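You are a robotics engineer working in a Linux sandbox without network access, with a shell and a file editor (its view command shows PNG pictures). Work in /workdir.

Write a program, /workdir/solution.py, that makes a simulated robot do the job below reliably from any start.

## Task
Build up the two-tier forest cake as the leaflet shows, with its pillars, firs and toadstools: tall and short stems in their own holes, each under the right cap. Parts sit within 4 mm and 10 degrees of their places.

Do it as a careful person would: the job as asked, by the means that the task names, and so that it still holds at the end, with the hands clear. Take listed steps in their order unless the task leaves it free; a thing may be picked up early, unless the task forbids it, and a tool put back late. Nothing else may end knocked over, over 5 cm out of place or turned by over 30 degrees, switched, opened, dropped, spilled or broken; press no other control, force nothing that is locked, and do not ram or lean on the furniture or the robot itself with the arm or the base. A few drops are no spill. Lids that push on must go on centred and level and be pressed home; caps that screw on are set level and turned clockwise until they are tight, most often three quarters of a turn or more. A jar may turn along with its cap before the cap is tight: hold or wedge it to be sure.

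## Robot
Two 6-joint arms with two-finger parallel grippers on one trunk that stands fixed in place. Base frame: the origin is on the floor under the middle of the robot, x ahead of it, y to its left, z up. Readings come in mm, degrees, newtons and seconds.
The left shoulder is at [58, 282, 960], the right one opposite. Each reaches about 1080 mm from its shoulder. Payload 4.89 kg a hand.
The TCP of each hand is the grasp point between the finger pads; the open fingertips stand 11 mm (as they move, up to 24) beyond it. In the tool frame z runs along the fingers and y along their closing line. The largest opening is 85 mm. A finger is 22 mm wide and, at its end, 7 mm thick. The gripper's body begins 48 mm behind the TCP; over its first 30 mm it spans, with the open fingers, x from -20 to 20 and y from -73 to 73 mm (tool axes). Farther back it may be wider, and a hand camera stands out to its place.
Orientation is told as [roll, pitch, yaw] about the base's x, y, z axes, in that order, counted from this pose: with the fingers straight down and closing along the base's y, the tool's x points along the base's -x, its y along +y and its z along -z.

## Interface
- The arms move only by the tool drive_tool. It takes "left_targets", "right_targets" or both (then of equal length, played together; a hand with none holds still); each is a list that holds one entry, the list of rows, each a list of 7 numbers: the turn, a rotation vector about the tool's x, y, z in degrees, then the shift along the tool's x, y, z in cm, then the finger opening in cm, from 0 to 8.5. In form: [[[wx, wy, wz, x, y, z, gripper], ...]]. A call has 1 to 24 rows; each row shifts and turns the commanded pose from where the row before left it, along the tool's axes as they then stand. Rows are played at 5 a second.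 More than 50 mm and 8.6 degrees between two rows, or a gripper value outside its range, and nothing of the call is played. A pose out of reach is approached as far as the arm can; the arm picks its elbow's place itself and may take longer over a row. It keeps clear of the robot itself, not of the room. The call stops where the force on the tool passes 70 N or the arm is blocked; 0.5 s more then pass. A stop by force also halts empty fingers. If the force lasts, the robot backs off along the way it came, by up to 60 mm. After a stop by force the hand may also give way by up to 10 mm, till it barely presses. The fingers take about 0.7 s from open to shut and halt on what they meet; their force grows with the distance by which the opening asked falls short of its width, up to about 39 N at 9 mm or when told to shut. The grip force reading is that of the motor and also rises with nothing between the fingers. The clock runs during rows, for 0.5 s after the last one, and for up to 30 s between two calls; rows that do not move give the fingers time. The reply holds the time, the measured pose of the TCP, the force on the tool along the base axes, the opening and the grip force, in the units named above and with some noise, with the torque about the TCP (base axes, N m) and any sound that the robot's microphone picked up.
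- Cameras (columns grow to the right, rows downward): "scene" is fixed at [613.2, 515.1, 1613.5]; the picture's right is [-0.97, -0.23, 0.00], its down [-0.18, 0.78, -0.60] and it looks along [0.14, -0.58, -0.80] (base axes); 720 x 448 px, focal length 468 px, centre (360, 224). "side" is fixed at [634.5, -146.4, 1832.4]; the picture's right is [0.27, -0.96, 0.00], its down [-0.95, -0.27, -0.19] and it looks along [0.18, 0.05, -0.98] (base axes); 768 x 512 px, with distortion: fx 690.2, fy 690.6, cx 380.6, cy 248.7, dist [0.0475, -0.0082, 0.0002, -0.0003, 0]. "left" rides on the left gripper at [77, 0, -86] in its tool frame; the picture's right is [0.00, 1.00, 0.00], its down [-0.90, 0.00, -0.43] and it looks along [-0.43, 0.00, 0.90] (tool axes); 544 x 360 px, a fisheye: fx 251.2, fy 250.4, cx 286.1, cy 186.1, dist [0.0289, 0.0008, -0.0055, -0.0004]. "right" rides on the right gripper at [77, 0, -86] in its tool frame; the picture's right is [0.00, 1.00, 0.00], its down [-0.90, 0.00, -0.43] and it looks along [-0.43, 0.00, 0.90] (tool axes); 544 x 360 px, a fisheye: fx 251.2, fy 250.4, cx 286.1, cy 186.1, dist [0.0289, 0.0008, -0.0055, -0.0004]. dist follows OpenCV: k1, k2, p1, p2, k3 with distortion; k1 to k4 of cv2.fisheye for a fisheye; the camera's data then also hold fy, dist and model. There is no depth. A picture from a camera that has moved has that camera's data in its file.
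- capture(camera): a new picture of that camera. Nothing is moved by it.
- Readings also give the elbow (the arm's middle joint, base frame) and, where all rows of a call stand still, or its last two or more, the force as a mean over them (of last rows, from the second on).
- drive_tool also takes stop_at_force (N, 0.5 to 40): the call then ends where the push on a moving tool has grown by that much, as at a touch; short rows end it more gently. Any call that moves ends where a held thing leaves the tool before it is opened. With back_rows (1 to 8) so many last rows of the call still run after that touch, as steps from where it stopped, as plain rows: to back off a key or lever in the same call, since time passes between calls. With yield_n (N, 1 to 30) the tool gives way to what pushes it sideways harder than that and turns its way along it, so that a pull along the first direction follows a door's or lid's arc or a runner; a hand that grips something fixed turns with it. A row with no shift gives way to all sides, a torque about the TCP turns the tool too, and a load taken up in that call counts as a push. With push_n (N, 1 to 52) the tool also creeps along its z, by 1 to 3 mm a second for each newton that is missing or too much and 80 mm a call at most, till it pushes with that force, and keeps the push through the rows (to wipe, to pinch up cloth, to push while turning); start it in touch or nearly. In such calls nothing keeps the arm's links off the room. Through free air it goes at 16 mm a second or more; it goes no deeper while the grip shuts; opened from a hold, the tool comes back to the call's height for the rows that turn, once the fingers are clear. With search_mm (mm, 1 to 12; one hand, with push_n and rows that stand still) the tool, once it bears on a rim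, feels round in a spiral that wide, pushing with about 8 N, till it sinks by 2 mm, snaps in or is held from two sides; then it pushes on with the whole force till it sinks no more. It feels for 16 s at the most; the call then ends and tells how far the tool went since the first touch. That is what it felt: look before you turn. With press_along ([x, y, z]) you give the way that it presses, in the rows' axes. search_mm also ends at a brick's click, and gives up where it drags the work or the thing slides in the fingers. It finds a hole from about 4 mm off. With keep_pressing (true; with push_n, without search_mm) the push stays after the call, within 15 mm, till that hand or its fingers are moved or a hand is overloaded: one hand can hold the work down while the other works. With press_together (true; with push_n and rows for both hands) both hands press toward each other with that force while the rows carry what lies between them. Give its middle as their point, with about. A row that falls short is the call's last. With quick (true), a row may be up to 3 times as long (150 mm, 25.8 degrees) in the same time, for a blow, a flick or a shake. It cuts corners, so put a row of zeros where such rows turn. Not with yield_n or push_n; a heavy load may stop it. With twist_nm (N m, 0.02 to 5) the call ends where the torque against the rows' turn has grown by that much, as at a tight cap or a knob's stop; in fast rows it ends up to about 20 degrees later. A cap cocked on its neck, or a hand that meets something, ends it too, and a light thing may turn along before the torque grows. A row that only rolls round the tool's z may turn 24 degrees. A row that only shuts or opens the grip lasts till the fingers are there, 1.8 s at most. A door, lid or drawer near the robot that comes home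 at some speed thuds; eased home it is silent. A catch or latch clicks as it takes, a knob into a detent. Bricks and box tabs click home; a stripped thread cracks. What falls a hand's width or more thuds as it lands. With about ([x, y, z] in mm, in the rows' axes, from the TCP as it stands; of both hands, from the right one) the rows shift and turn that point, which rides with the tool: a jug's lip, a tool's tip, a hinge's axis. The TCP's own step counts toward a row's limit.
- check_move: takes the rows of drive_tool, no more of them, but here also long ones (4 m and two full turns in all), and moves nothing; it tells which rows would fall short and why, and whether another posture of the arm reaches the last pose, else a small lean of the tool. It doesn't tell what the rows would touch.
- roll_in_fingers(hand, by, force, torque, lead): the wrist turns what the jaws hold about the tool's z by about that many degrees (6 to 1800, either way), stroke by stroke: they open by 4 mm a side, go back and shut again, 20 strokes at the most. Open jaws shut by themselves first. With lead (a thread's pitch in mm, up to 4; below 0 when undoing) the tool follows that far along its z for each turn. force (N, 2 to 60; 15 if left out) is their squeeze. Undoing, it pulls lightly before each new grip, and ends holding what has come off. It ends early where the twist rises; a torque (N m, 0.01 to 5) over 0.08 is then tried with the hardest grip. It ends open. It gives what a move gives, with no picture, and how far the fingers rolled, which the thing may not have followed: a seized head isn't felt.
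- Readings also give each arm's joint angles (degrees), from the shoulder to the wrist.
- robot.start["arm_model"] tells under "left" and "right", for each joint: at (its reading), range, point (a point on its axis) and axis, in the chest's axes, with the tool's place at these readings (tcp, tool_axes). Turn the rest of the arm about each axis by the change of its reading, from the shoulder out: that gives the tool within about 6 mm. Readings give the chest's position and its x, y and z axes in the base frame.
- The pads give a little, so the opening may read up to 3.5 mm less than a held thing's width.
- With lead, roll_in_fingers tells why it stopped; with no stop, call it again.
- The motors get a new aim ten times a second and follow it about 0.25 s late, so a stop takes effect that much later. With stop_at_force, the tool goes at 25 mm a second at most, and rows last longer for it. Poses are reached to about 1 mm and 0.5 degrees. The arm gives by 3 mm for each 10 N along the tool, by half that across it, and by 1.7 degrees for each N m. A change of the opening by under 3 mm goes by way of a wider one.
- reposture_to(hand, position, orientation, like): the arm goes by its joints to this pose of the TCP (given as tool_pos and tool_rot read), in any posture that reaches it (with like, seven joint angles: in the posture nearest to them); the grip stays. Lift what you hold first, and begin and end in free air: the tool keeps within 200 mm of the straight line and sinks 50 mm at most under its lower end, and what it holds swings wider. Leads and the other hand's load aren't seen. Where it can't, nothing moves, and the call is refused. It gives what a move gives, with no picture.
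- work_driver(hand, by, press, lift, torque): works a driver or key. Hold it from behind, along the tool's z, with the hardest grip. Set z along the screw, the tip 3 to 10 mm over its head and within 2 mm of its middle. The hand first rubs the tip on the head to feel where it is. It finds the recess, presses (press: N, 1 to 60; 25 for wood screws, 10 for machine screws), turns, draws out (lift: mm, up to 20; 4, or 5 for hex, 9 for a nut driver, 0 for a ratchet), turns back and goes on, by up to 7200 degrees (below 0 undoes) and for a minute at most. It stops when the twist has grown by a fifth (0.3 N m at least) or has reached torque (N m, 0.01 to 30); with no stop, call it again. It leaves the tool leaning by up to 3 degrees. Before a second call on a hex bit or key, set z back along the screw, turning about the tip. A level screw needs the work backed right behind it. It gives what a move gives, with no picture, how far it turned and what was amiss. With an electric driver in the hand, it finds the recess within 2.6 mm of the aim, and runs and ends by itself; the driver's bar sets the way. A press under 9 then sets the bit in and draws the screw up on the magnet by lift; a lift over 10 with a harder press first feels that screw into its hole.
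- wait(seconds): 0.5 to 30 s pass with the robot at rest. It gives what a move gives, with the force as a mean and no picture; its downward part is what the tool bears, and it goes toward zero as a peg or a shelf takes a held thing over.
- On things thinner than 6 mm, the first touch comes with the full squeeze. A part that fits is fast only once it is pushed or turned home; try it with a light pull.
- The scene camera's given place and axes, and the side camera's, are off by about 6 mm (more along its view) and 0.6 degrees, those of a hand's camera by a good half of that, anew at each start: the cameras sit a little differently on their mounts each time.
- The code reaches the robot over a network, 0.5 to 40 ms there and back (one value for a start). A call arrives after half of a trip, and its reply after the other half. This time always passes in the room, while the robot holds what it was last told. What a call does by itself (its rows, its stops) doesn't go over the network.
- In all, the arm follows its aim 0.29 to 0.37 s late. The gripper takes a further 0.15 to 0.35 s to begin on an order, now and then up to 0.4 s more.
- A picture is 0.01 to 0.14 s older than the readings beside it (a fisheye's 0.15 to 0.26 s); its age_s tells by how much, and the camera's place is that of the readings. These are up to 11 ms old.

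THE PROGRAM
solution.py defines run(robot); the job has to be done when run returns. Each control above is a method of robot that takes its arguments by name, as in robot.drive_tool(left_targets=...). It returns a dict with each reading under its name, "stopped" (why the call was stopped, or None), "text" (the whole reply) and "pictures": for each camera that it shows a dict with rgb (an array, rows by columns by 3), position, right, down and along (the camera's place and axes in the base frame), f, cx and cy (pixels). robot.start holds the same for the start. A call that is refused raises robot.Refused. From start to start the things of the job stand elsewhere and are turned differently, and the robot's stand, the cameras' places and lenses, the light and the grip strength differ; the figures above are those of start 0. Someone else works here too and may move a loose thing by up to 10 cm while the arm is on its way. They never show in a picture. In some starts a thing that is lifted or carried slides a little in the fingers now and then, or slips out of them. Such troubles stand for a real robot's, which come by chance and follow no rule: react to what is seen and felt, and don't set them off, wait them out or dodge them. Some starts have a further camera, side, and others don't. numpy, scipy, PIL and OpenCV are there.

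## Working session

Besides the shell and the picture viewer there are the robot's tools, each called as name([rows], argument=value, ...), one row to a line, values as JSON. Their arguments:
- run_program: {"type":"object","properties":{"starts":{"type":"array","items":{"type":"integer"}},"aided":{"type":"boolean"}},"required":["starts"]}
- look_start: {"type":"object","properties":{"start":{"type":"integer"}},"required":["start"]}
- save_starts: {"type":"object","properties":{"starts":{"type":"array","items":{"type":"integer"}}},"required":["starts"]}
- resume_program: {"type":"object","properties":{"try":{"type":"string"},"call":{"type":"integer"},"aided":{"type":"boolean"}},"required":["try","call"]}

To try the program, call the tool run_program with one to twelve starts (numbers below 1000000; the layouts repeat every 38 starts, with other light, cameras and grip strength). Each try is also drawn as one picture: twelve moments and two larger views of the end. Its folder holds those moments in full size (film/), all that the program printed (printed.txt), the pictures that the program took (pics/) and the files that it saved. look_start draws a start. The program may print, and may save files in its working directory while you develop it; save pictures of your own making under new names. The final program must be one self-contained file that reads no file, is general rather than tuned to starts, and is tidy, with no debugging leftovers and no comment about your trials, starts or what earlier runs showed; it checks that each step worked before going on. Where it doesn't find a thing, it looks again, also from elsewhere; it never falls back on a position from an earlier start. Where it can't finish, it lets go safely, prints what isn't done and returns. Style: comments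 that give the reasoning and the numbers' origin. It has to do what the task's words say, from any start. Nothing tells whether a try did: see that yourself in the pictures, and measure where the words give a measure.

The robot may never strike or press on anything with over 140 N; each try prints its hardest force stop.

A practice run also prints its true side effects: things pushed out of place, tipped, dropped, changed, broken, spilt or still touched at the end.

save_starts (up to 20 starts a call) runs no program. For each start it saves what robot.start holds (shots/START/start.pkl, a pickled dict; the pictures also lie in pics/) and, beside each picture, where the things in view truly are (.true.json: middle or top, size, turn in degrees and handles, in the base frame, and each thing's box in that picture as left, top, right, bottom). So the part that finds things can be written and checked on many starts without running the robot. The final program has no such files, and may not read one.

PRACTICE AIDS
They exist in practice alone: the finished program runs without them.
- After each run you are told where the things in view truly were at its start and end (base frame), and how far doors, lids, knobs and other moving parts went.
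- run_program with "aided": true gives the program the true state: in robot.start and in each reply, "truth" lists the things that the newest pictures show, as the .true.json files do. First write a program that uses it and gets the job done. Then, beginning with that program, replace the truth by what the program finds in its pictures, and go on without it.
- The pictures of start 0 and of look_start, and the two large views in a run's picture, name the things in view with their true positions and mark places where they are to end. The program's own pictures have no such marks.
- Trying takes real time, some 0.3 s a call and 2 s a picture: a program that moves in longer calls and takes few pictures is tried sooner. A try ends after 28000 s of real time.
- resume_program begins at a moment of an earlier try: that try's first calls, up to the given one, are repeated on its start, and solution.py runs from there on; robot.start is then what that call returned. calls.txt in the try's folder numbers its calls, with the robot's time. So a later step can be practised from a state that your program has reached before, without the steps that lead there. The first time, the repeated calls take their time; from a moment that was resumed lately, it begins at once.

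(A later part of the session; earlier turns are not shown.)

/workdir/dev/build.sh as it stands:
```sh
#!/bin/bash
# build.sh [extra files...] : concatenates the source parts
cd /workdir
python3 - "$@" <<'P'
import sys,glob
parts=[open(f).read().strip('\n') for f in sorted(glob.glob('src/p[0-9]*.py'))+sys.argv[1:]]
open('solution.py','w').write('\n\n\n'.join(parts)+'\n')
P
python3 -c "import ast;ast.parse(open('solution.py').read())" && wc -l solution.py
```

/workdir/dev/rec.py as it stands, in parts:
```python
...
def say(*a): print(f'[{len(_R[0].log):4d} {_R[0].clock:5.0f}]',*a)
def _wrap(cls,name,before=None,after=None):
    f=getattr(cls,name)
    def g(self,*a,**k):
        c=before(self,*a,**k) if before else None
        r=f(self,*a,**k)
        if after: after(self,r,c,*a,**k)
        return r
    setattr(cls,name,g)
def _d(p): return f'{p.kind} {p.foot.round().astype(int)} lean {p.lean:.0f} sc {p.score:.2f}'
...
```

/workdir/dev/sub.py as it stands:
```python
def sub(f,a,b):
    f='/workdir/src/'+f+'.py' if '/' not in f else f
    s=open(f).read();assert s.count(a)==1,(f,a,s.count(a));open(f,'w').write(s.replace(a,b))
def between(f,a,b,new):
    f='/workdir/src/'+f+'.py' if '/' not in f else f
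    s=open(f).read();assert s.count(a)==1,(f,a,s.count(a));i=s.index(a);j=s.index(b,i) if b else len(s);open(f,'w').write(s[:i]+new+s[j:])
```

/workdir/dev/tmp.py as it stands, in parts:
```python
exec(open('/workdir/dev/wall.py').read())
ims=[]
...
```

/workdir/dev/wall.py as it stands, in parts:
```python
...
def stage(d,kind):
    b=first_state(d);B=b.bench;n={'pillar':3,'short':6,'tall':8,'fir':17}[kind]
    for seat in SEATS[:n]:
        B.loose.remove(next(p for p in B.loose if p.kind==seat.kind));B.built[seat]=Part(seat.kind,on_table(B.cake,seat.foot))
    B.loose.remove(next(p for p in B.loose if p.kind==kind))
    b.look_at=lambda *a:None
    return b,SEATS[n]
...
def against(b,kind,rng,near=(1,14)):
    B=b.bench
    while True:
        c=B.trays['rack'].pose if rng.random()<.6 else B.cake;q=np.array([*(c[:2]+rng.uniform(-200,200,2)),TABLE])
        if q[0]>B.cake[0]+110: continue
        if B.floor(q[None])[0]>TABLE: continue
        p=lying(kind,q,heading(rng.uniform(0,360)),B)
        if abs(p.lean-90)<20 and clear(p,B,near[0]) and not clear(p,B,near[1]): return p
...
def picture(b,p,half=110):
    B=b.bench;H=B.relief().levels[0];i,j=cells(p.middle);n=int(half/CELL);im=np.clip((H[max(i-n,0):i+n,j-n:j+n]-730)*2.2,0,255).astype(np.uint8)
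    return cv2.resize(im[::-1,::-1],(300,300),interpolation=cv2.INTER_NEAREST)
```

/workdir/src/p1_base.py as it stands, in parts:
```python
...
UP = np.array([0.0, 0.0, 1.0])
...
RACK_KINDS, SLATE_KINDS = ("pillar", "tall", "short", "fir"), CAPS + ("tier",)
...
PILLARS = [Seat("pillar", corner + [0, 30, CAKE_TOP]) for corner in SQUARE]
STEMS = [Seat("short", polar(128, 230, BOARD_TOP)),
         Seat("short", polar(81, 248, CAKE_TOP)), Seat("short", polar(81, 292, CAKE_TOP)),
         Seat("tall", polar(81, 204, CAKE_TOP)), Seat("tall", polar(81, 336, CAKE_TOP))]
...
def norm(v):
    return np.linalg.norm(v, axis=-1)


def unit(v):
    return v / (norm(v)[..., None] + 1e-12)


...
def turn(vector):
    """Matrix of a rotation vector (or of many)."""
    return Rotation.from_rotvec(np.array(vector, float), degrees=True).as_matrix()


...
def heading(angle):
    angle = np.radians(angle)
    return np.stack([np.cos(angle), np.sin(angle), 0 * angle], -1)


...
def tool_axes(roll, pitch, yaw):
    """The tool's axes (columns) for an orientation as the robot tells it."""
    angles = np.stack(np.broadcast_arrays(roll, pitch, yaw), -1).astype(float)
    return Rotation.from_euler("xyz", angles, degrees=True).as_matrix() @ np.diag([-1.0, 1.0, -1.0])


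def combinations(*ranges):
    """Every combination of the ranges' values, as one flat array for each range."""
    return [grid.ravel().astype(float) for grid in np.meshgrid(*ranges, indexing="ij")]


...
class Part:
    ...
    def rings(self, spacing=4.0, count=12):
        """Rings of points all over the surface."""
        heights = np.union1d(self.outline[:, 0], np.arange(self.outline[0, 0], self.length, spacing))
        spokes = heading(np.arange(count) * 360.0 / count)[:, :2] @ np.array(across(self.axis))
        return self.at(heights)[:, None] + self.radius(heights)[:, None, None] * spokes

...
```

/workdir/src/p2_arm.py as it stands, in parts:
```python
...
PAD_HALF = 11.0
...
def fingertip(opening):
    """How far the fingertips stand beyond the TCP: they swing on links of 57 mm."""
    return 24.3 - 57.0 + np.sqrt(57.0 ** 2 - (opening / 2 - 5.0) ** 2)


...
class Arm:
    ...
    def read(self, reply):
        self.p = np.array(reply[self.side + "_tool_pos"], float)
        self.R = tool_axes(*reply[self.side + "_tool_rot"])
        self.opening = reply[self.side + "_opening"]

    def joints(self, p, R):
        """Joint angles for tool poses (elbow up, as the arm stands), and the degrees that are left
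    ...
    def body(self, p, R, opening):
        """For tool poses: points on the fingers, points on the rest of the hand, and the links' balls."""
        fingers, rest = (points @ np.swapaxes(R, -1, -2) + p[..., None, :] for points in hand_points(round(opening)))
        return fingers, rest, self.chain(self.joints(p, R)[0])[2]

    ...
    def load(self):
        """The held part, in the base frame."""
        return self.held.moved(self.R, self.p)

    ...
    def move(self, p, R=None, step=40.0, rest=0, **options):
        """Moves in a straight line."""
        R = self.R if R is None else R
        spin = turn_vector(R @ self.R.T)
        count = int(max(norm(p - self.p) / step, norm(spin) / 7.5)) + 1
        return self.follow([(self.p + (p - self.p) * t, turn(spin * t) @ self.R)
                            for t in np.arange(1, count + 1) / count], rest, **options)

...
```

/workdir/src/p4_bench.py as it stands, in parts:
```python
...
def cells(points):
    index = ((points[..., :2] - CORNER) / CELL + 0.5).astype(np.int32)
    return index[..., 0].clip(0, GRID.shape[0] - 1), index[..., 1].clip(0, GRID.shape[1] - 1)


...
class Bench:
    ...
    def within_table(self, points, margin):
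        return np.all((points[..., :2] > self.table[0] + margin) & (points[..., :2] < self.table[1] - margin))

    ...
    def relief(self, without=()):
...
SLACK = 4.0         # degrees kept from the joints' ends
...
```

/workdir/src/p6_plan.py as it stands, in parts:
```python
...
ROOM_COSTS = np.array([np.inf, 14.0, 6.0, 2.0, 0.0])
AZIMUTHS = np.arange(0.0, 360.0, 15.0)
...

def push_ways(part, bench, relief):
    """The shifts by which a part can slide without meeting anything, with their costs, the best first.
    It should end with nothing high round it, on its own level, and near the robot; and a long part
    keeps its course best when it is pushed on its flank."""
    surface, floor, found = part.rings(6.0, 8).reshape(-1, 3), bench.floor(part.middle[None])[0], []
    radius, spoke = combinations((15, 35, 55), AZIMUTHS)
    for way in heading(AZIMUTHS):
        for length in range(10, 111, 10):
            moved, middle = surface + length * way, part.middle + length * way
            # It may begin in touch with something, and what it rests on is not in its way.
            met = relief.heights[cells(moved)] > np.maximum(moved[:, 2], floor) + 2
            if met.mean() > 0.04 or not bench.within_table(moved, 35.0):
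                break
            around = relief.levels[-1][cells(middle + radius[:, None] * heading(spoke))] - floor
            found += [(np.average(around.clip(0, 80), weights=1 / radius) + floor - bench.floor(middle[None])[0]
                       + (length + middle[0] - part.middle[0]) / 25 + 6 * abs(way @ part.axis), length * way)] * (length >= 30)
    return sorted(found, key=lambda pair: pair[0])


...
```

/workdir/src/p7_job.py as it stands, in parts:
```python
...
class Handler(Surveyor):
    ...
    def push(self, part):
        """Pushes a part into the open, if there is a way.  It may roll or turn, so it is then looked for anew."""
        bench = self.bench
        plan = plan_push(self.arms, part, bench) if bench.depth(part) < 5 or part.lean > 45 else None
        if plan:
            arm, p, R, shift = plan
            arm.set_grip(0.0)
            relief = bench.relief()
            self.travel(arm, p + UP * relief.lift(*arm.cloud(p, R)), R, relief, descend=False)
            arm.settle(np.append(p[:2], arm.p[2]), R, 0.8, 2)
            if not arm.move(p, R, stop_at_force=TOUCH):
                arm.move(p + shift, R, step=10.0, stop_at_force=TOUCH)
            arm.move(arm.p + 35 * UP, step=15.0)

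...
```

```bash
cd /workdir && cat src/p4_bench.py | sed -n 1,200p; cat dev/wall.py
```

```text
# ---------------------------------------------------------------------------------------------
# What stands on the table
# ---------------------------------------------------------------------------------------------
CELL = 1.5
CORNER = np.array([450.0, -900.0])      # of the grid of heights, which covers what the arms reach
GRID = np.stack(np.indices((640, 1200)), -1) * CELL + CORNER
MARGINS = (1.5, 3.0, 4.5, 7.5, 12.0, 18.0)


def cells(points):
    index = ((points[..., :2] - CORNER) / CELL + 0.5).astype(np.int32)
    return index[..., 0].clip(0, GRID.shape[0] - 1), index[..., 1].clip(0, GRID.shape[1] - 1)


class Relief:
    """The height of everything on the table, widened by each of the margins.  The hand comes and
    goes straight up and down, so a pose is free if all of the hand is above the relief."""

    def __init__(self, heights):
        self.heights = heights
        # How high the middle of a link's ball has to stay is worked out on cells 4 times as wide.
        coarse = heights.reshape(len(heights) // 4, 4, -1, 4).max(axis=(1, 3))
        aside = (4 * CELL * np.hypot(*np.indices((21, 21)) - 10) - 10.0).clip(0, LINK_RADIUS)
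        self.for_balls = grey_dilation(coarse, footprint=aside < LINK_RADIUS,
                                       structure=np.sqrt(LINK_RADIUS ** 2 - aside ** 2)).repeat(4, 0).repeat(4, 1)
        self.levels = []
        for step in np.diff(MARGINS, prepend=0.0):
            heights = cv2.dilate(heights, (disc(step, CELL, step) > 0.2).astype(np.uint8))
            self.levels.append(heights)

    def clearance(self, balls):
        return np.min(balls[..., 2] - self.for_balls[cells(balls)], axis=-1)

    def room(self, fingers, rest, balls):
        """How much room the arm has, from 0 (none) to 4.  The fingers, whose place is known best, get
        by with the smaller margins, and with none under their tips."""
        at_fingers, at_rest, clearance = cells(fingers), cells(rest), self.clearance(balls)
        return sum(np.all(fingers[..., 2] > self.levels[k][at_fingers], axis=-1) & (clearance > MARGINS[k + 2])
                   & np.all(rest[..., 2] > self.levels[k + 2][at_rest] + MARGINS[k + 2], axis=-1) for k in range(4))

    def lift(self, points, balls):
        """How far an arm has to rise to clear everything by the widest margin."""
        return np.maximum(np.max(self.levels[-1][cells(points)] - points[..., 2], axis=-1), -self.clearance(balls)) + MARGINS[-1]


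class Bench:
    """The things of the job, as far as they have been found."""

    def __init__(self):
        self.cake = None        # its pose: x, y, yaw
        self.trays = {}         # by kind
        self.table = np.outer([-1, 1], [np.inf, np.inf])        # its least and greatest x and y
        self.loose = []         # parts that are still to be built in
        self.built = {}         # the others, by their seat
        self.tried = collections.Counter()      # how often a part has been brought to each seat
        self.known = np.zeros(GRID.shape[:2], bool)     # where any of these things has stood
        self.last_seen = None   # where a part went missing
        self.surveyed = False

    def parts(self, without=()):
        return [part for part in self.loose + list(self.built.values()) if part not in without]

    def missing(self):
        return STOCK - collections.Counter(part.kind for part in self.parts())

    def open_holes(self):
        return [hole for hole, seat in zip(CAKE_HOLES, PILLARS + STEMS + FIRS) if seat not in self.built]

    def add(self, part):
        """Books a part as built in if it sits in a seat, else as loose.  At a seat's depth it can only be
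        in the hole or on the pin, whatever the pictures make of the last millimetres sideways.  What
        comes out the same after a second try is held to the task's own 4 mm and 10 degrees."""
        for seat in SEATS:
            foot = on_table(self.cake, seat.foot)
            aside, (height, lean) = norm((part.foot - foot)[:2]), (2.5, 8.0) if self.tried[seat] < 2 else (4.0, 10.0)
            if seat.kind == part.kind and aside < 8.0 and abs(part.foot[2] - foot[2]) < height and part.lean < lean:
                self.built[seat] = part if aside < 3.0 else Part(part.kind, foot)
                return
        self.loose.append(part)

    def remove(self, part):
        self.loose = [other for other in self.loose if other is not part]
        self.built = {seat: other for seat, other in self.built.items() if other is not part}

    def move_cake(self, pose):
        """What is built in goes along."""
        rotation = turn(UP * (pose[2] - self.cake[2]))
        shift = np.append(pose[:2], 0) - rotation @ np.append(self.cake[:2], 0)
        self.cake, self.built = pose, {seat: part.moved(rotation, shift) for seat, part in self.built.items()}

    def within_table(self, points, margin):
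        return np.all((points[..., :2] > self.table[0] + margin) & (points[..., :2] < self.table[1] - margin))

    def floor(self, points):
        """The height of the surface that a thing would rest on at these places."""
        x, y = points[..., 0], points[..., 1]
        height = np.full(x.shape, TABLE, np.float32)
        for tray in self.trays.values():
            c, s, _ = heading(tray.pose[2])
            u, v = x - tray.pose[0], y - tray.pose[1]
            height[(abs(c * u + s * v) < tray.half[0]) & (abs(c * v - s * u) < tray.half[1])] = tray.top
        if self.cake is not None:
            distance = np.hypot(x - self.cake[0], y - self.cake[1])
            height[distance < BOARD_RADIUS] = BOARD_TOP
            height[distance < CAKE_RADIUS] = CAKE_TOP
        return height

    def depth(self, part):
        """How far a part's foot is under the surface: over 5 mm only in a hole."""
        return self.floor(part.foot[None])[0] - part.foot[2]

    def hidden(self, eye, points, without=()):
        """Which points something on the table hides from an eye."""
        hidden = np.zeros(len(points), bool)
        for part in self.parts(without) + [Part("cake", [*self.cake[:2], TABLE - 0.5])]:
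            # Only a part near the lines of sight needs the full test.
            reach = np.hypot(part.length / 2, part.outline[:, 1].max())
            if len(points) and norm(np.cross(unit(points - eye), part.middle - eye)).min() < reach:
                hidden |= part.blocks(eye, points)
        for tray in self.trays.values():
            hidden |= tray.blocks(eye, points)
        return hidden

    def relief(self, without=()):
        heights = self.floor(GRID)
        slices = [np.vstack(pair) for part in self.parts(without) for rings in [part.rings(3.0, 24)]
                  for pair in zip(rings, rings[1:])]
        layer = np.zeros_like(heights)
        for points in sorted(slices, key=lambda points: points[:, 2].max()):
            cv2.fillConvexPoly(layer, cv2.convexHull(np.stack(cells(points)[::-1], -1)), points[:, 2].max())
        heights = np.maximum(heights, layer)
        # Away from the job's things the table has not been looked at closely, so it counts as taken:
        # by boxes and the like, and behind the cake by the leaflet, which leans back and is 280 high.
        self.known |= heights > TABLE
        known = self.known.copy()
        for part in without:
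            known[cells(part.rings())] = True
        distance = CELL * cv2.distanceTransform((~known).astype(np.uint8), cv2.DIST_L2, 5).clip(0, 1000)
        behind = GRID[..., 0].astype(np.float32) - (self.cake[0] + 185.0 if self.cake is not None else 900.0)
        unknown = np.maximum(np.clip(2 * (distance - 90), 0, 65), np.clip(2 * np.minimum(behind, distance - 15), 0, 280))
        unknown[GRID[..., 0] < self.table[0, 0] - 15] = 0       # nothing stands in front of the table
        if not self.surveyed:
            unknown = np.maximum(unknown, 120.0)    # as high as a pillar in the rack
        return Relief(np.maximum(heights, TABLE + unknown).astype(np.float32))


# ---------------------------------------------------------------------------------------------
# Getting about
# ---------------------------------------------------------------------------------------------
ARM_GAP = 30.0      # kept between the two arms; the robot itself stops them at about 10
ASTRAY = 15.0       # a long move ends up to 10 mm off, as the arm sags differently at its two ends
SLACK = 4.0         # degrees kept from the joints' ends
PARKING = np.array([480.0, 520.0, 1050.0])      # of the left hand: clear of the table and of all that the other arm does


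class Rig:
    """The two arms over the bench.  One of them is parked, unless it comes to look at a part that the
    other holds.  It then leaves first, by the way it came, so that the arms never get entangled."""

    def __init__(self, robot):
        self.arms = []
        self.arms += [Arm(robot, side, self.arms) for side in ("left", "right")]
        self.bench = Bench()
        self.visitor = None     # the arm that has come to look

    def other(self, arm):
        return self.arms[arm is self.arms[0]]

    def gap_to_other(self, arm):
        """A function that tells how near an arm in some tool poses comes to the other one, up to ARM_GAP.
        An arm that holds a part is about to go down and then up."""
        other, radii = self.other(arm), (0.0, LINK_RADIUS)
        rises = np.linspace(-80 if other.held.kind == "pillar" else -30, 50, 5) if other.held else np.zeros(1)
        trees = [cKDTree(points.reshape(-1, 3))
                 for points in other.cloud(other.p + np.outer(rises, UP), np.array([other.R] * len(rises)))]

        def gap(p, R):
            points, balls = arm.cloud(p, R)
            return np.min([tree.query(spots, distance_upper_bound=ARM_GAP + mine + theirs)[0].min(axis=-1) - mine - theirs
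                           for spots, mine in zip((points[:, ::2], balls), radii) for tree, theirs in zip(trees, radii)],
                          axis=0).clip(None, ARM_GAP)

        return gap

    def route(self, arm, p, R, relief, least=ARM_GAP, slack=0.0):
        """Poses that lead from above the arm's pose to above a goal and keep at least some gap to the
        other arm and some slack in the joints, or None.  The joints turn evenly, so none runs into its
        end; the hand rises once, as far as it has to, and sinks once."""
        t, ends = np.linspace(0, 1, 90), np.array([arm.p, arm.p, p, p])
        outward, gap, best = (ends - arm.base) * [1, 1, 0], self.gap_to_other(arm), None
        for draw, tuck, lean in ((0, 0, 0), (0, 25, 0), (90, 0, 0), (180, 0, 0), (180, 35, 0), (0, 0, 15), (0, 0, 30)):
            # An outstretched arm cannot rise: it then bends its elbow on the way, first draws the hand
            # straight in, or leans the fingers outward, which brings the wrist nearer.
            stops = ends - unit(outward) * np.minimum([0, draw, draw, 0], (norm(outward) - 550).clip(0))[:, None]
            leaned = turn(np.cross(unit(outward), UP) * np.array([0, lean, lean, 0])[:, None]) @ [arm.R, arm.R, R, R]
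            share = draw / 1000 + lean / 150
            q, ticks = arm.joints(stops, leaned)[0], [0, share, 1 - share, 1]
            q = np.stack([np.interp(t, ticks, angles) for angles in q.T], -1)
            places, axes, _ = arm.chain(q + tuck * np.outer(np.sin(np.pi * t), [0, -0.5, 1, 0.5, 0, 0]))
            heights = np.maximum(places[:, 2] + relief.lift(*arm.cloud(places, axes)),
"""A part that has rolled against the rack or the board: is there a way to its goal?"""
__name__='x';exec(open('/workdir/dev/t6.py').read())
def stage(d,kind):
    b=first_state(d);B=b.bench;n={'pillar':3,'short':6,'tall':8,'fir':17}[kind]
    for seat in SEATS[:n]:
        B.loose.remove(next(p for p in B.loose if p.kind==seat.kind));B.built[seat]=Part(seat.kind,on_table(B.cake,seat.foot))
    B.loose.remove(next(p for p in B.loose if p.kind==kind))
    b.look_at=lambda *a:None
    return b,SEATS[n]
def sight_holes(view,pose,holes,search):
    P=[(m,on_table(pose,m)) for m,_ in holes];P=[(m,q) for m,q in P if all(norm((p.foot-q)[:2])>9 for p in b.bench.loose) and q[0]<pose[0]+50];return [m for m,_ in P],[q for _,q in P]
colour_map=lambda v,n,p:np.ones(len(p))
def clear(p,B,gap=1.):
    R=p.rings().reshape(-1,3);o=np.vstack([q.rings().reshape(-1,3) for q in B.parts()])
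    return np.all(B.floor((R[:,None]+gap*heading(np.arange(0,360,90))).reshape(-1,3))==TABLE) and cKDTree(o).query(R)[0].min()>2 and B.within_table(R,5)
def against(b,kind,rng,near=(1,14)):
    B=b.bench
    while True:
        c=B.trays['rack'].pose if rng.random()<.6 else B.cake;q=np.array([*(c[:2]+rng.uniform(-200,200,2)),TABLE])
        if q[0]>B.cake[0]+110: continue
        if B.floor(q[None])[0]>TABLE: continue
        p=lying(kind,q,heading(rng.uniform(0,360)),B)
        if abs(p.lean-90)<20 and clear(p,B,near[0]) and not clear(p,B,near[1]): return p
def way(b,p,seat):
    goal=b.goal(seat);plan=plan_grips(b.arms,p,[goal],b.bench)[0];place=None
    if plan.cost>AWKWARD: place,plan=b.plan_detour(p,goal,plan)
    return plan,place
def why(b,p):
    B=b.bench;rel=B.relief([p]);out={}
    for g in grips(p.kind)+[g for g in makeshift_grips(p.kind) if not g.skew]:
        for a in b.arms:
            c,P,R=rate_poses(a,g,p,AZIMUTHS,B,rel);key=(g.height);o=out.setdefault(key,collections.Counter())
            P0,_=poses_for(g.held,p,AZIMUTHS);ok=(P[:,2]-P0[:,2]<2);o['floor']+=int(ok.sum());ok&=a.joints(P,R)[1]>SLACK;o['reach']+=int(ok.sum())
            if ok.any():
                f,r,bl=a.body(P[ok],R[ok],g.opening)
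                F=np.all(f[...,2]>rel.levels[0][cells(f)],-1);o['fingers']+=int(F.sum());F&=np.all(r[...,2]>rel.levels[2][cells(r)]+MARGINS[2],-1);o['rest']+=int(F.sum())
            o['all']+=int(np.isfinite(c).sum())
    return {k:tuple(v.values()) for k,v in out.items()}
def picture(b,p,half=110):
    B=b.bench;H=B.relief().levels[0];i,j=cells(p.middle);n=int(half/CELL);im=np.clip((H[max(i-n,0):i+n,j-n:j+n]-730)*2.2,0,255).astype(np.uint8)
    return cv2.resize(im[::-1,::-1],(300,300),interpolation=cv2.INTER_NEAREST)
```

```bash
cd /workdir && grep -n "tried" src/*.py; cat >> dev/rec.py <<'E'
_wrap(Builder,'push',lambda s,p:say('PUSH',_d(p),'axis',p.axis),lambda s,r,c,p:say('  pushed',[(a.side,a.p,a.force) for a in s.arms]))
_pp=plan_push
def plan_push(*a):
    t=_time.process_time();r=_pp(*a);say('  plan',r and (r[0].side,r[1],r[2][:,2],r[3]),f'{_time.process_time()-t:.1f}s');return r
E
cat > dev/x_res.py <<'E'

# ---- experiment: go on from a half-built cake ---------------------------------------------------
_wrap(Builder,'__init__',None,lambda s,r,c,robot:s.bench.tried.update(PILLARS+STEMS))
E
dev/build.sh dev/rec.py dev/x_res.py
```

```text
src/p4_bench.py:55:        self.tried = collections.Counter()      # how often a part has been brought to each seat
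src/p4_bench.py:75:            aside, (height, lean) = norm((part.foot - foot)[:2]), (2.5, 8.0) if self.tried[seat] < 2 else (4.0, 10.0)
src/p5_find.py:287:    holes = [(on_table(bench.cake, seat.mouth), seat.depth) for seat in SEATS if seat.kind == kind and bench.tried[seat]]
src/p7_job.py:431:        pictures that it is handed.  After a miss it is measured from elsewhere, and more offsets are tried."""
src/p7_job.py:621:            self.bench.tried[seat] += 1
2309 solution.py
```

resume_program(try="028_start278", call=272)

```text
start 278: the program ran to its end; ended at 715 s after 183 calls; force stops 0; side effects: none; picture: runs/031_start278/film.png
truly, at the start (base frame, mm): forest cake middle [816.0, -200.0, 780.0], turned -89.0 degrees; cake pillar middle [898.0, 180.0, 801.0], turned -90.0 degrees; cake pillar middle [898.0, 130.0, 801.0], turned -90.0 degrees; cake pillar middle [898.0, 80.0, 801.0], turned -90.0 degrees; cake pillar middle [898.0, 30.0, 801.0], turned -90.0 degrees; small cake tier middle [919.0, -480.0, 791.0], turned -98.0 degrees; tall toadstool stem middle [798.0, 130.0, 788.0], turned -90.0 degrees; red toadstool cap middle [775.0, -438.0, 758.0], turned -82.0 degrees; short toadstool stem middle [766.0, 235.0, 761.0], turned -63.0 degrees; yellow toadstool cap middle [717.0, -511.0, 759.0], turned -82.0 degrees; short toadstool stem middle [705.0, 5.0, 761.0], turned 4.0 degrees; brown toadstool cap middle [794.0, -564.0, 758.0], turned -82.0 degrees; tall toadstool stem middle [788.0, -4.0, 772.0], turned 10.0 degrees; yellow toadstool cap middle [726.0, -574.0, 759.0], turned -82.0 degrees; short toadstool stem middle [707.0, 68.0, 761.0], turned -77.0 degrees; brown toadstool cap middle [691.0, -441.0,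 758.0], turned 62.0 degrees
truly, at the end (base frame, mm): forest cake middle [816.0, -200.0, 780.0], turned -89.0 degrees; cake pillar middle [818.0, -171.0, 815.0], turned -135.0 degrees; cake pillar middle [874.0, -170.0, 815.0], turned -165.0 degrees; cake pillar middle [818.0, -228.0, 815.0], turned -90.0 degrees; cake pillar middle [876.0, -227.0, 815.0], turned -135.0 degrees; small cake tier middle [919.0, -480.0, 791.0], turned -98.0 degrees; tall toadstool stem middle [798.0, 129.0, 788.0], turned -90.0 degrees; red toadstool cap middle [775.0, -438.0, 758.0], turned -82.0 degrees; short toadstool stem middle [755.0, 214.0, 747.0], turned 110.0 degrees; yellow toadstool cap middle [717.0, -511.0, 759.0], turned -82.0 degrees; short toadstool stem middle [717.0, -119.0, 765.0], turned -44.0 degrees; brown toadstool cap middle [794.0, -564.0, 758.0], turned -82.0 degrees; tall toadstool stem middle [788.0, -5.0, 772.0], turned 10.0 degrees; yellow toadstool cap middle [726.0, -574.0, 759.0], turned -82.0 degrees; short toadstool stem middle [741.0, -171.0, 830.0], turned -76.0 degrees; brown toadstool cap middle [691.0, -441.0, 758.0], turned 62.0 degrees
```

```bash
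cd /workdir && grep -v '^$' runs/031_start278/printed.txt | cut -c1-220
```

```text
[  66   524] stock cake [ 815.9 -199.3  271.1] built 4 loose 16 missing {}
[  66   524] table [ 600.  -649.5    inf    inf]
[  66   524] PICK short [705   5 740] lean 0 sc 0.42 r tilt -20@26 (0,11) cost 8
[  81   557]   got d [-0.1 -0.7  0. ] sc 0.00 open 15.8
[  91   569]   gauge d [ 0.7 -0.1 -2. ] ang 0.6 sc 0.53 sight 1.0 eye [-59 233 110]
[  99   578]   lower in (0, 0) short 3.2 off [-0.1  0.4]
[ 105   583]   left d [ 0.8 -0.7  0. ] lean 0.1 sc 0.58 
[ 105   583] PICK short [707  69 740] lean 0 sc 0.40 r tilt 10@26 (0,11) cost 9
[ 123   607]   got d [ 0.6 -1.2  0. ] sc 0.00 open 15.5
[ 132   619]   gauge d [ 1.9 -0.  -1.7] ang 0.5 sc 0.53 sight 0.7 eye [-43 147  70]
[ 139   627]   lower in (0, 0) short 1.6 off [-0.3  0. ]
[ 145   632]   left d [ 0.2 -0.4  0. ] lean 0.1 sc 0.49 
[ 145   632] PLAN_DETOUR
Trouble: no grip has room for a short
[ 158   661] SEARCH
[ 168   678] stock cake [ 816.3 -200.2  271. ] built 6 loose 14 missing {}
[ 168   678] PLAN_DETOUR
[ 175   691] PUSH short [766 241 750] lean 95 sc 0.52 axis [ 0.6 -0.8 -0.1]
[ 175   691]   plan ('left', array([809.9, 237.3, 769. ]), array([-0. , -0.3, -1. ]), array([-110.6,    0. ,    0. ])) 1.8s
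Traceback (most recent call last):
  File "solution.py", line 2298, in run
    try: _run(r)
         ~~~~^^^
  File "solution.py", line 2244, in run
    builder.build()
    ~~~~~~~~~~~~~^^
  File "solution.py", line 2220, in build
    self.advance(seats)
    ~~~~~~~~~~~~^^^^^^^
  File "solution.py", line 2180, in advance
    self.push(part)
    ~~~~~~~~~^^^^^^
  File "solution.py", line 2281, in g
    if after: after(self,r,c,*a,**k)
              ~~~~~^^^^^^^^^^^^^^^^^
  File "solution.py", line 2302, in <lambda>
    _wrap(Builder,'push',lambda s,p:say('PUSH',_d(p),'axis',p.axis),lambda s,r,c,p:say('  pushed',[(a.side,a.p,a.force) for a in s.arms]))
                                                                                                               ^^^^^^^
AttributeError: 'Arm' object has no attribute 'force'. Did you mean: 'fore'?
calls 183 pics 40 cpu 32 MB 282
```

View /workdir/runs/031_start278/film.png

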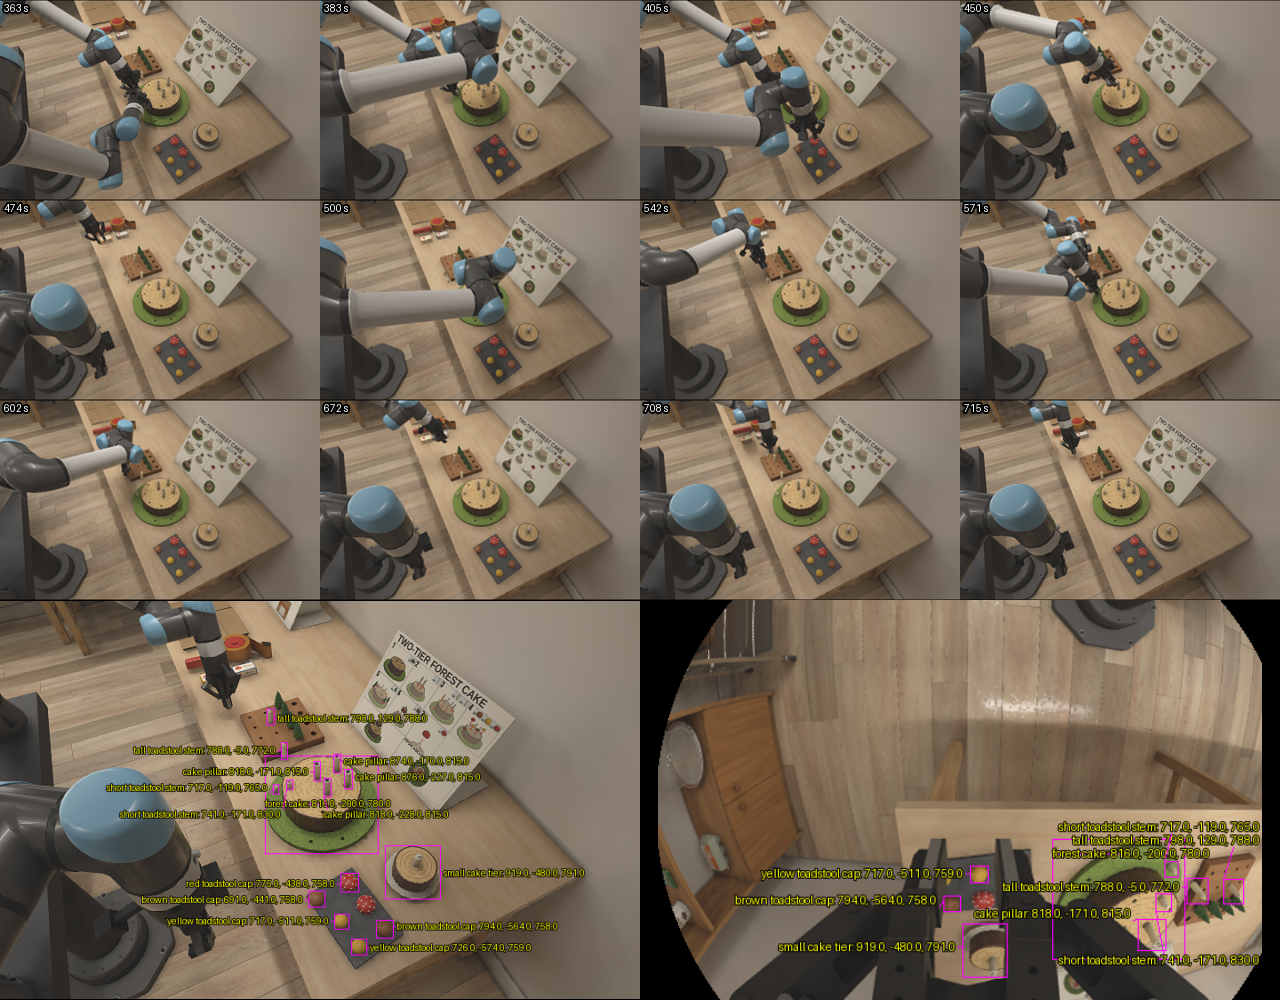

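```bash
cd /workdir && sed -i 's/\[(a.side,a.p,a.force) for a in s.arms\]/[(a.side,a.p) for a in s.arms]/' dev/rec.py && python3 - <<'E'
import pickle,numpy as np
np.set_printoptions(precision=1,suppress=True,linewidth=200)
L=pickle.load(open('runs/031_start278/log.pk','rb'))
for n,(name,kw,q) in enumerate(L):
    if n>=174: print(n,name,q.get('clock'),q.get('stopped'),q.get('left_tool_pos'),q.get('left_tool_rot'),q.get('left_force'),q.get('left_opening'))
st=[q['state'] for _,_,q in L if 'state' in q][-1]
print(st['trays'],st['table']);print([(p[0],p[1],p[2]) for p in st['loose'] if p[0] in('short','tall','fir')])
E
ls runs/031_start278/pics | tail -8; ls runs/031_start278/film; grep -n "class Tray" -A25 src/p1_base.py | head -60; grep -n "TRAYS" src/p1_base.py
```

```text
174 capture None None None None None None
175 drive_tool 696.5 None [479.7, 520.4, 1051.4] [0.0, 0.1, 0.4] [-0.8, 0.2, -0.5] 0.0
176 drive_tool 699.1 None [479.7, 520.3, 1051.5] [0.0, 0.1, 0.4] [-0.4, 0.0, -0.7] 0.0
177 drive_tool 703.6 None [808.4, 234.4, 808.5] [4.0, 14.4, 105.4] [0.2, -0.3, -0.1] 0.0
178 drive_tool 705.3 None [810.8, 236.5, 808.6] [4.0, 14.4, 105.4] [-1.0, -1.0, 0.0] 0.0
179 drive_tool 706.2 None [810.3, 238.2, 808.7] [4.0, 14.4, 105.4] [0.0, -0.2, 0.0] 0.0
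180 drive_tool 708.4 None [809.3, 238.4, 767.8] [4.0, 14.4, 105.4] [-0.4, -0.1, 0.3] 0.0
181 drive_tool 713.5 None [699.8, 237.0, 769.4] [4.1, 14.7, 105.8] [-0.1, 0.0, 0.5] 0.0
182 drive_tool 714.7 None [698.9, 236.0, 804.9] [4.1, 14.7, 105.8] [0.0, 0.6, -0.2] 0.0
{'rack': array([822.9, 106. ,  90. ]), 'slate': array([ 751.4, -505.5,   98.4])} [[ 600.  -649.5]
 [   inf    inf]]
[('fir', array([847.5,  30.6, 756. ]), array([-0.,  0.,  1.])), ('tall', array([787.5,  -3.5, 740. ]), array([ 0., -0.,  1.])), ('fir', array([847.4, 180.5, 756. ]), array([-0., -0.,  1.])), ('tall', array([797.4, 130.5, 756. ]), array([-0., -0.,  1.])), ('fir', array([847.4,  80.4, 756. ]), array([0., 0., 1.])), ('fir', array([847.5, 130.3, 756. ]), array([-0.,  0.,  1.])), ('short', array([766.5, 240.5, 749.7]), array([ 0.6, -0.8, -0.1]))]
486_left.json
486_left.png
489_left.json
489_left.png
492_left.json
492_left.png
496_right.json
496_right.png
00_363s.png
01_383s.png
02_405s.png
03_450s.png
04_474s.png
05_500s.png
06_542s.png
07_571s.png
08_602s.png
09_672s.png
10_708s.png
11_715s.png
300:class Tray:
301-    """The rack or the slate: a flat box on the table."""
302-
303-    def __init__(self, kind, pose):
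304-        self.kind, self.pose = kind, np.array(pose, float)
305-        self.half, self.top = TRAYS[kind]
306-        self.middle, self.axis = np.array([*self.pose[:2], self.top]), UP
307-        self.score = self.sight = 0.0
308-
309-    def moved(self, rotation, shift):
310-        return Tray(self.kind, [*(rotation @ self.middle + shift)[:2], self.pose[2] + bearing(rotation[:, 0])])
311-
312-    def blocks(self, eye, points):
313-        box = np.r_[np.outer(self.half, [-1, 1]).ravel(), TABLE - self.top, -0.5]
314-        return boxes_block(box, self.middle, turn(UP * self.pose[2]), eye, points)
315-
316-    def edges(self, eye, spacing=6.0):
317-        """Points on the rim of its top, and the rim's direction."""
318-        corners = on_table(self.pose, [[x * self.half[0], y * self.half[1], self.top]
319-                                       for x, y in ((1, 1), (-1, 1), (-1, -1), (1, -1), (1, 1))])
320-        sides = [np.linspace(a, b, int(norm(b - a) / spacing)) for a, b in zip(corners, corners[1:])]
321-        return np.vstack([side[1:-1] for side in sides]), unit(np.vstack([side[2:] - side[1:-1] for side in sides]))
27:TRAYS = {"rack": ((100.0, 100.0), RACK_TOP), "slate": ((95.0, 65.0), TABLE + 8.0)}     # half sizes, top
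305:        self.half, self.top = TRAYS[kind]
```

```bash
cd /workdir && cat dev/sub.py; grep -n "^AZIMUTHS\|^ROOM_COSTS\|^def combinations" -A3 src/*.py | head -30; sed -n 15,60p src/p1_base.py; grep -n "^STEPS" -B12 -A3 src/p1_base.py; cat dev/t6.py | head -30
```

```text
def sub(f,a,b):
    f='/workdir/src/'+f+'.py' if '/' not in f else f
    s=open(f).read();assert s.count(a)==1,(f,a,s.count(a));open(f,'w').write(s.replace(a,b))
def between(f,a,b,new):
    f='/workdir/src/'+f+'.py' if '/' not in f else f
    s=open(f).read();assert s.count(a)==1,(f,a,s.count(a));i=s.index(a);j=s.index(b,i) if b else len(s);open(f,'w').write(s[:i]+new+s[j:])
src/p1_base.py:169:def combinations(*ranges):
src/p1_base.py-170-    """Every combination of the ranges' values, as one flat array for each range."""
src/p1_base.py-171-    return [grid.ravel().astype(float) for grid in np.meshgrid(*ranges, indexing="ij")]
src/p1_base.py-172-
--
src/p6_plan.py:14:ROOM_COSTS = np.array([np.inf, 14.0, 6.0, 2.0, 0.0])
src/p6_plan.py:15:AZIMUTHS = np.arange(0.0, 360.0, 15.0)
src/p6_plan.py-16-
src/p6_plan.py-17-Grip = collections.namedtuple("Grip", "cost held width opening height style skew", defaults=(0.0, None, 0.0))
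src/p6_plan.py-18-Plan = collections.namedtuple("Plan", "cost arm grip azimuth", defaults=(np.inf, None, None, None))
from scipy.optimize import least_squares
from scipy.spatial import cKDTree
from scipy.spatial.transform import Rotation, Slerp

# ---------------------------------------------------------------------------------------------
# The kit.  Sizes were measured in rectified close-up pictures and by touch.
# ---------------------------------------------------------------------------------------------
UP = np.array([0.0, 0.0, 1.0])
TABLE = 740.0
BOARD_TOP, BOARD_RADIUS = TABLE + 15.8, 150.0
CAKE_TOP, CAKE_RADIUS = TABLE + 80.9, 102.0
RACK_TOP = TABLE + 28.0
TRAYS = {"rack": ((100.0, 100.0), RACK_TOP), "slate": ((95.0, 65.0), TABLE + 8.0)}     # half sizes, top
PEG = 12.0                  # length of the peg under a stem, a fir or the tier
PIN = 8.0                   # length of the pin on a stem, which a cap takes in
PILLAR_DEPTH = 63.0         # how far a pillar sinks into the cake
SMALL_HOLE, WIDE_HOLE = 4.6, 8.8    # radii
SQUARE = 28.0 * np.array([[1, 1, 0], [1, -1, 0], [-1, 1, 0], [-1, -1, 0.0]])      # of the pillars, and of the tier's pegs


def dome(radius, height):
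    """Outline of a cap; all three kinds are this one shape, scaled."""
    return np.array([(0, 0.935), (0.1, 0.975), (0.3, 1), (0.47, 0.99),
                     (0.67, 0.89), (0.89, 0.58), (0.96, 0.3), (1, 0.02)]) * (height, radius)


# Every part is round: its outline as (height over its foot, radius).
PEG_OUTLINE = [(0, 2.0), (3.5, 3.8), (PEG, 3.9)]
OUTLINE = {kind: np.array(rows, float) for kind, rows in {
    "pillar": [(0, 7.8), (115, 7.8)],
    "short": PEG_OUTLINE + [(12.01, 7.3), (18, 7.7), (34, 6.2), (34.01, 4), (39, 4), (42, 2.2)],
    "tall": PEG_OUTLINE + [(12.01, 8.2), (17.5, 8.8), (57, 6.3), (57.01, 4), (62, 4), (65, 2.2)],
    "fir": PEG_OUTLINE + [(12.01, 6.5), (24.5, 6), (24.51, 14.4), (31.4, 14.5), (43.4, 10.3), (43.41, 12.4),
                          (58.3, 6.5), (58.31, 8.9), (78.7, 0.5)],
    "red": dome(20.8, 20.7),
    "yellow": dome(15.5, 22.0),
    "brown": dome(17.5, 20.3),
    "cake": [(0, BOARD_RADIUS), (BOARD_TOP - TABLE, BOARD_RADIUS), (BOARD_TOP - TABLE + 0.01, CAKE_RADIUS),
             (CAKE_TOP - TABLE, CAKE_RADIUS)],
    "tier": [(12.5, 62.8), (15.5, 62.8), (15.51, 48.3), (57.8, 47.7), (57.81, 7.8), (94, 7.8), (94.01, 4), (99, 4), (102, 2.2)],
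    "peg": PEG_OUTLINE,     # under the tier
}.items()}
CAPS = ("red", "yellow", "brown")
RACK_KINDS, SLATE_KINDS = ("pillar", "tall", "short", "fir"), CAPS + ("tier",)


73-    def capped(self, colour):
74-        return Seat(colour, self.foot + OUTLINE[self.kind][-1, 0] * UP, [self])
75-
76-
77-# The leaflet's steps 2 to 7, with the places of its view from above (x to the right, y toward the
78-# pillars).  Within a step, a place that the others would wall in comes first.
79-PILLARS = [Seat("pillar", corner + [0, 30, CAKE_TOP]) for corner in SQUARE]
80-STEMS = [Seat("short", polar(128, 230, BOARD_TOP)),
81-         Seat("short", polar(81, 248, CAKE_TOP)), Seat("short", polar(81, 292, CAKE_TOP)),
82-         Seat("tall", polar(81, 204, CAKE_TOP)), Seat("tall", polar(81, 336, CAKE_TOP))]
83-FIRS = [Seat("fir", polar(128, angle, BOARD_TOP)) for angle in (162, 194, 322, 358)]
84-TIER = Seat("tier", [0, 30, PILLARS[0].foot[2] + OUTLINE["pillar"][-1, 0]], PILLARS)
85:STEPS = [PILLARS, STEMS, [stem.capped(colour) for stem, colour in zip(STEMS, ("brown", "yellow", "brown", "red", "yellow"))],
86-         FIRS, [TIER], [TIER.capped("red")]]
87-SEATS = [seat for step in STEPS for seat in step]
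88-STOCK = collections.Counter(seat.kind for seat in SEATS)
exec(open('/workdir/dev/look.py').read())
src=open('/workdir/dev/t5.py').read();exec(src[src.index('def detect'):src.index('for d in sys.argv')])
def first_state(d):
    f=f'/workdir/v/st_{d}.pk'
    if not os.path.exists(f):
        r=Run(d)
        for k in r.caps:
            st=r.log[k-1][2].get('state')
            if st and len(st['loose'])>=20: break
        pickle.dump((r.start,st),open(f,'wb'))
    start,st=pickle.load(open(f,'rb'))
    class R_: pass
    R_.start=start;b=Builder(R_);B=b.bench
    B.cake=st['cake'];B.trays={n:Tray(n,p) for n,p in st['trays'].items()};B.loose=[mk(t) for t in st['loose']];B.surveyed=True;B.table=st.get('table',B.table)
    if np.isinf(B.table[0,0]): B.table[0,0]=598
    return b
def desc(g):
    q=g.held.at(g.height);return f"{np.degrees(np.arctan2(g.held.axis[0],-g.held.axis[2])):.0f}@{g.height:.0f}({q[0]:.0f},{fingertip(g.width)-q[2]:.0f})"
if __name__=='__main__':
  for d in sys.argv[1:]:
    rig=first_state(d) if d>'010' else detect(d);t0=time.time();print(d[9:],int(d[9:])%38,rig.bench.cake.round(),rig.bench.table[0,0],plan_all(rig),round(time.time()-t0))
```

```bash
cd /workdir && cat > dev/e.py <<'E'
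exec(open('/workdir/dev/sub.py').read())
between('p6_plan','def push_ways',None,'''def push_strokes(part, bench, relief):
    """The strokes that take a part somewhere without its meeting anything, with their costs, the best
    first.  It should end with nothing high round it, on its own level, and near the robot."""
    surface, floor, found = part.rings(6.0, 8).reshape(-1, 3), bench.floor(part.middle[None])[0], []
    radius, spoke = combinations((15, 35, 55), AZIMUTHS)
    axis = unit(part.axis * [1, 1, 0]) if part.lean > 45 and part.kind in RACK_KINDS else np.zeros(3)
    for way in heading(AZIMUTHS):
        # Unless it is pushed on an end, a long part rolls square to its axis, and the fingers slide off it.
        along = 0.0 if abs(way @ axis) > 0.96 else way @ axis
        drift = way - along * axis
        for length in range(10, 151, 10):
            moved, middle = surface + length * drift, part.middle + length * drift
            # It may begin in touch with something, and what it rests on is not in its way.
            met = relief.heights[cells(moved)] > np.maximum(moved[:, 2], floor) + 2
            if met.mean() > 0.04 or length * abs(along) > 0.7 * part.length or not bench.within_table(moved, 35.0):
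                break
            around = relief.levels[-1][cells(middle + radius[:, None] * heading(spoke))] - floor
            cost = (np.average(around.clip(0, 80), weights=1 / radius) + floor - bench.floor(middle[None])[0]
                    + (length + middle[0] - part.middle[0]) / 40 + 4 * abs(way @ axis))
            found += [(cost, length * way)] * int(length * norm(drift) > 20)
    return sorted(found, key=lambda pair: pair[0])


def plan_push(arms, part, bench):
    """How shut fingers can push a part out of a tight spot: the arm, its first pose and the stroke; or
    None.  Unlike a grip, a push leaves the hand free to turn and lean as it finds room."""
    cleared, whole = bench.relief([part]), bench.relief()
    yaw, toward, lean, share = combinations(AZIMUTHS, np.arange(0, 360, 60), (0, 15, 30), (0, -0.35, 0.35, -0.7, 0.7))
    yaw, toward, lean, share = (values[(lean > 0) | (toward == 0)] for values in (yaw, toward, lean, share))
    R = turn(heading(toward) * lean[:, None]) @ tool_axes(0, 0, yaw)
    # From the TCP to the middle of the fingers' end, whose lowest corner passes 2.5 mm over the floor.
    tip = fingertip(0.0) * R[..., 2] - np.outer(abs(R[:, 2]) @ [PAD_HALF, 7.0, 0.0] + 2.5, UP)
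    surface, best = part.rings(3.0, 12).reshape(-1, 3) - part.middle, (np.inf, None)
    for cost, stroke in push_strokes(part, bench, cleared):
        if cost > best[0]:
            break
        # The fingers start just behind the part, and off its middle by a share of its breadth.
        way, side = unit(stroke), np.cross(UP, unit(stroke))
        aside = share * np.max(surface @ side)
        behind = np.where(abs(surface @ side - aside[:, None]) < 14, -surface @ way, -np.inf).max(axis=1) + 16
        p = np.append(part.middle[:2], bench.floor(part.middle[None])) - np.outer(behind, way) + np.outer(aside, side) - tip
        stroke = stroke + 8 * way
        for arm in arms:
            costs = cost + lean / 10 + 5 * abs(share)
            for done in np.linspace(0, 1, 9):
                k = np.flatnonzero(costs < best[0])
                k = k[arm.joints(p[k] + done * stroke + [[[0, 0, 0]], [[0, 0, 70]]], R[k])[1].min(axis=0) > SLACK]
                room = np.zeros(len(p), int)
                room[k] = (cleared if done else whole).room(*arm.body(p[k] + done * stroke, R[k], 0.0))
                costs = costs + ROOM_COSTS[room] / 4
            k = costs.argmin()
            if costs[k] < best[0]:
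                best = (costs[k], (arm, p[k], R[k], stroke))
    return best[1]
''')
sub('p7_job','arm, p, R, shift = plan','arm, p, R, stroke = plan')
sub('p7_job','arm.move(p + shift, R, step=10.0','arm.move(p + stroke, R, step=10.0')
E
python3 dev/e.py && dev/build.sh && cat > dev/t_push.py <<'E'
exec(open('/workdir/dev/wall.py').read())
import glob
rng=np.random.default_rng(int(sys.argv[1]));ims=[]
ds=sorted(os.path.basename(f)[3:-3] for f in glob.glob('/workdir/v/st_02*.pk'))
while len(ims)<int(sys.argv[2]):
    d=rng.choice(ds);kind=rng.choice(['short','short','tall','fir','pillar']);b,seat=stage(d,kind);B=b.bench
    p=against(b,kind,rng,(1,5));B.loose.append(p)
    plan,place=way(b,p,seat)
    if plan.arm: continue
    t=time.time();pl=plan_push(b.arms,p,B);t=time.time()-t
    im=cv2.cvtColor(picture(b,p),cv2.COLOR_GRAY2BGR);px=lambda q:(int(150-(q[1]-p.middle[1])*300/220),int(150-(q[0]-p.middle[0])*300/220))
    if pl:
        arm,P,R,s=pl;tip=P+fingertip(0.)*R[:,2];cv2.arrowedLine(im,px(tip),px(tip+s),(0,255,255),1)
        cv2.polylines(im,[np.array([px(tip+11*a*R[:,0]+7*c*R[:,1]) for a,c in((1,1),(1,-1),(-1,-1),(-1,1))])],True,(0,0,255))
    cv2.putText(im,f'{d[9:]} {kind} {t:.0f}s',(3,14),0,.45,(0,255,0));ims.append(im)
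cv2.imwrite(f'/workdir/v/push{sys.argv[1]}.png',np.hstack(ims))
E
nproc; time (for s in 1 2 3; do timeout 500 python3 dev/t_push.py $s 4 & done; wait); python3 -c "
import cv2,numpy as np;cv2.imwrite('/workdir/v/a.png',np.vstack([cv2.imread(f'/workdir/v/push{s}.png') for s in (1,2,3)]))"
```

```text
2255 solution.py
2
real	2m17.223s
user	4m1.691s
sys	0m3.025s
```

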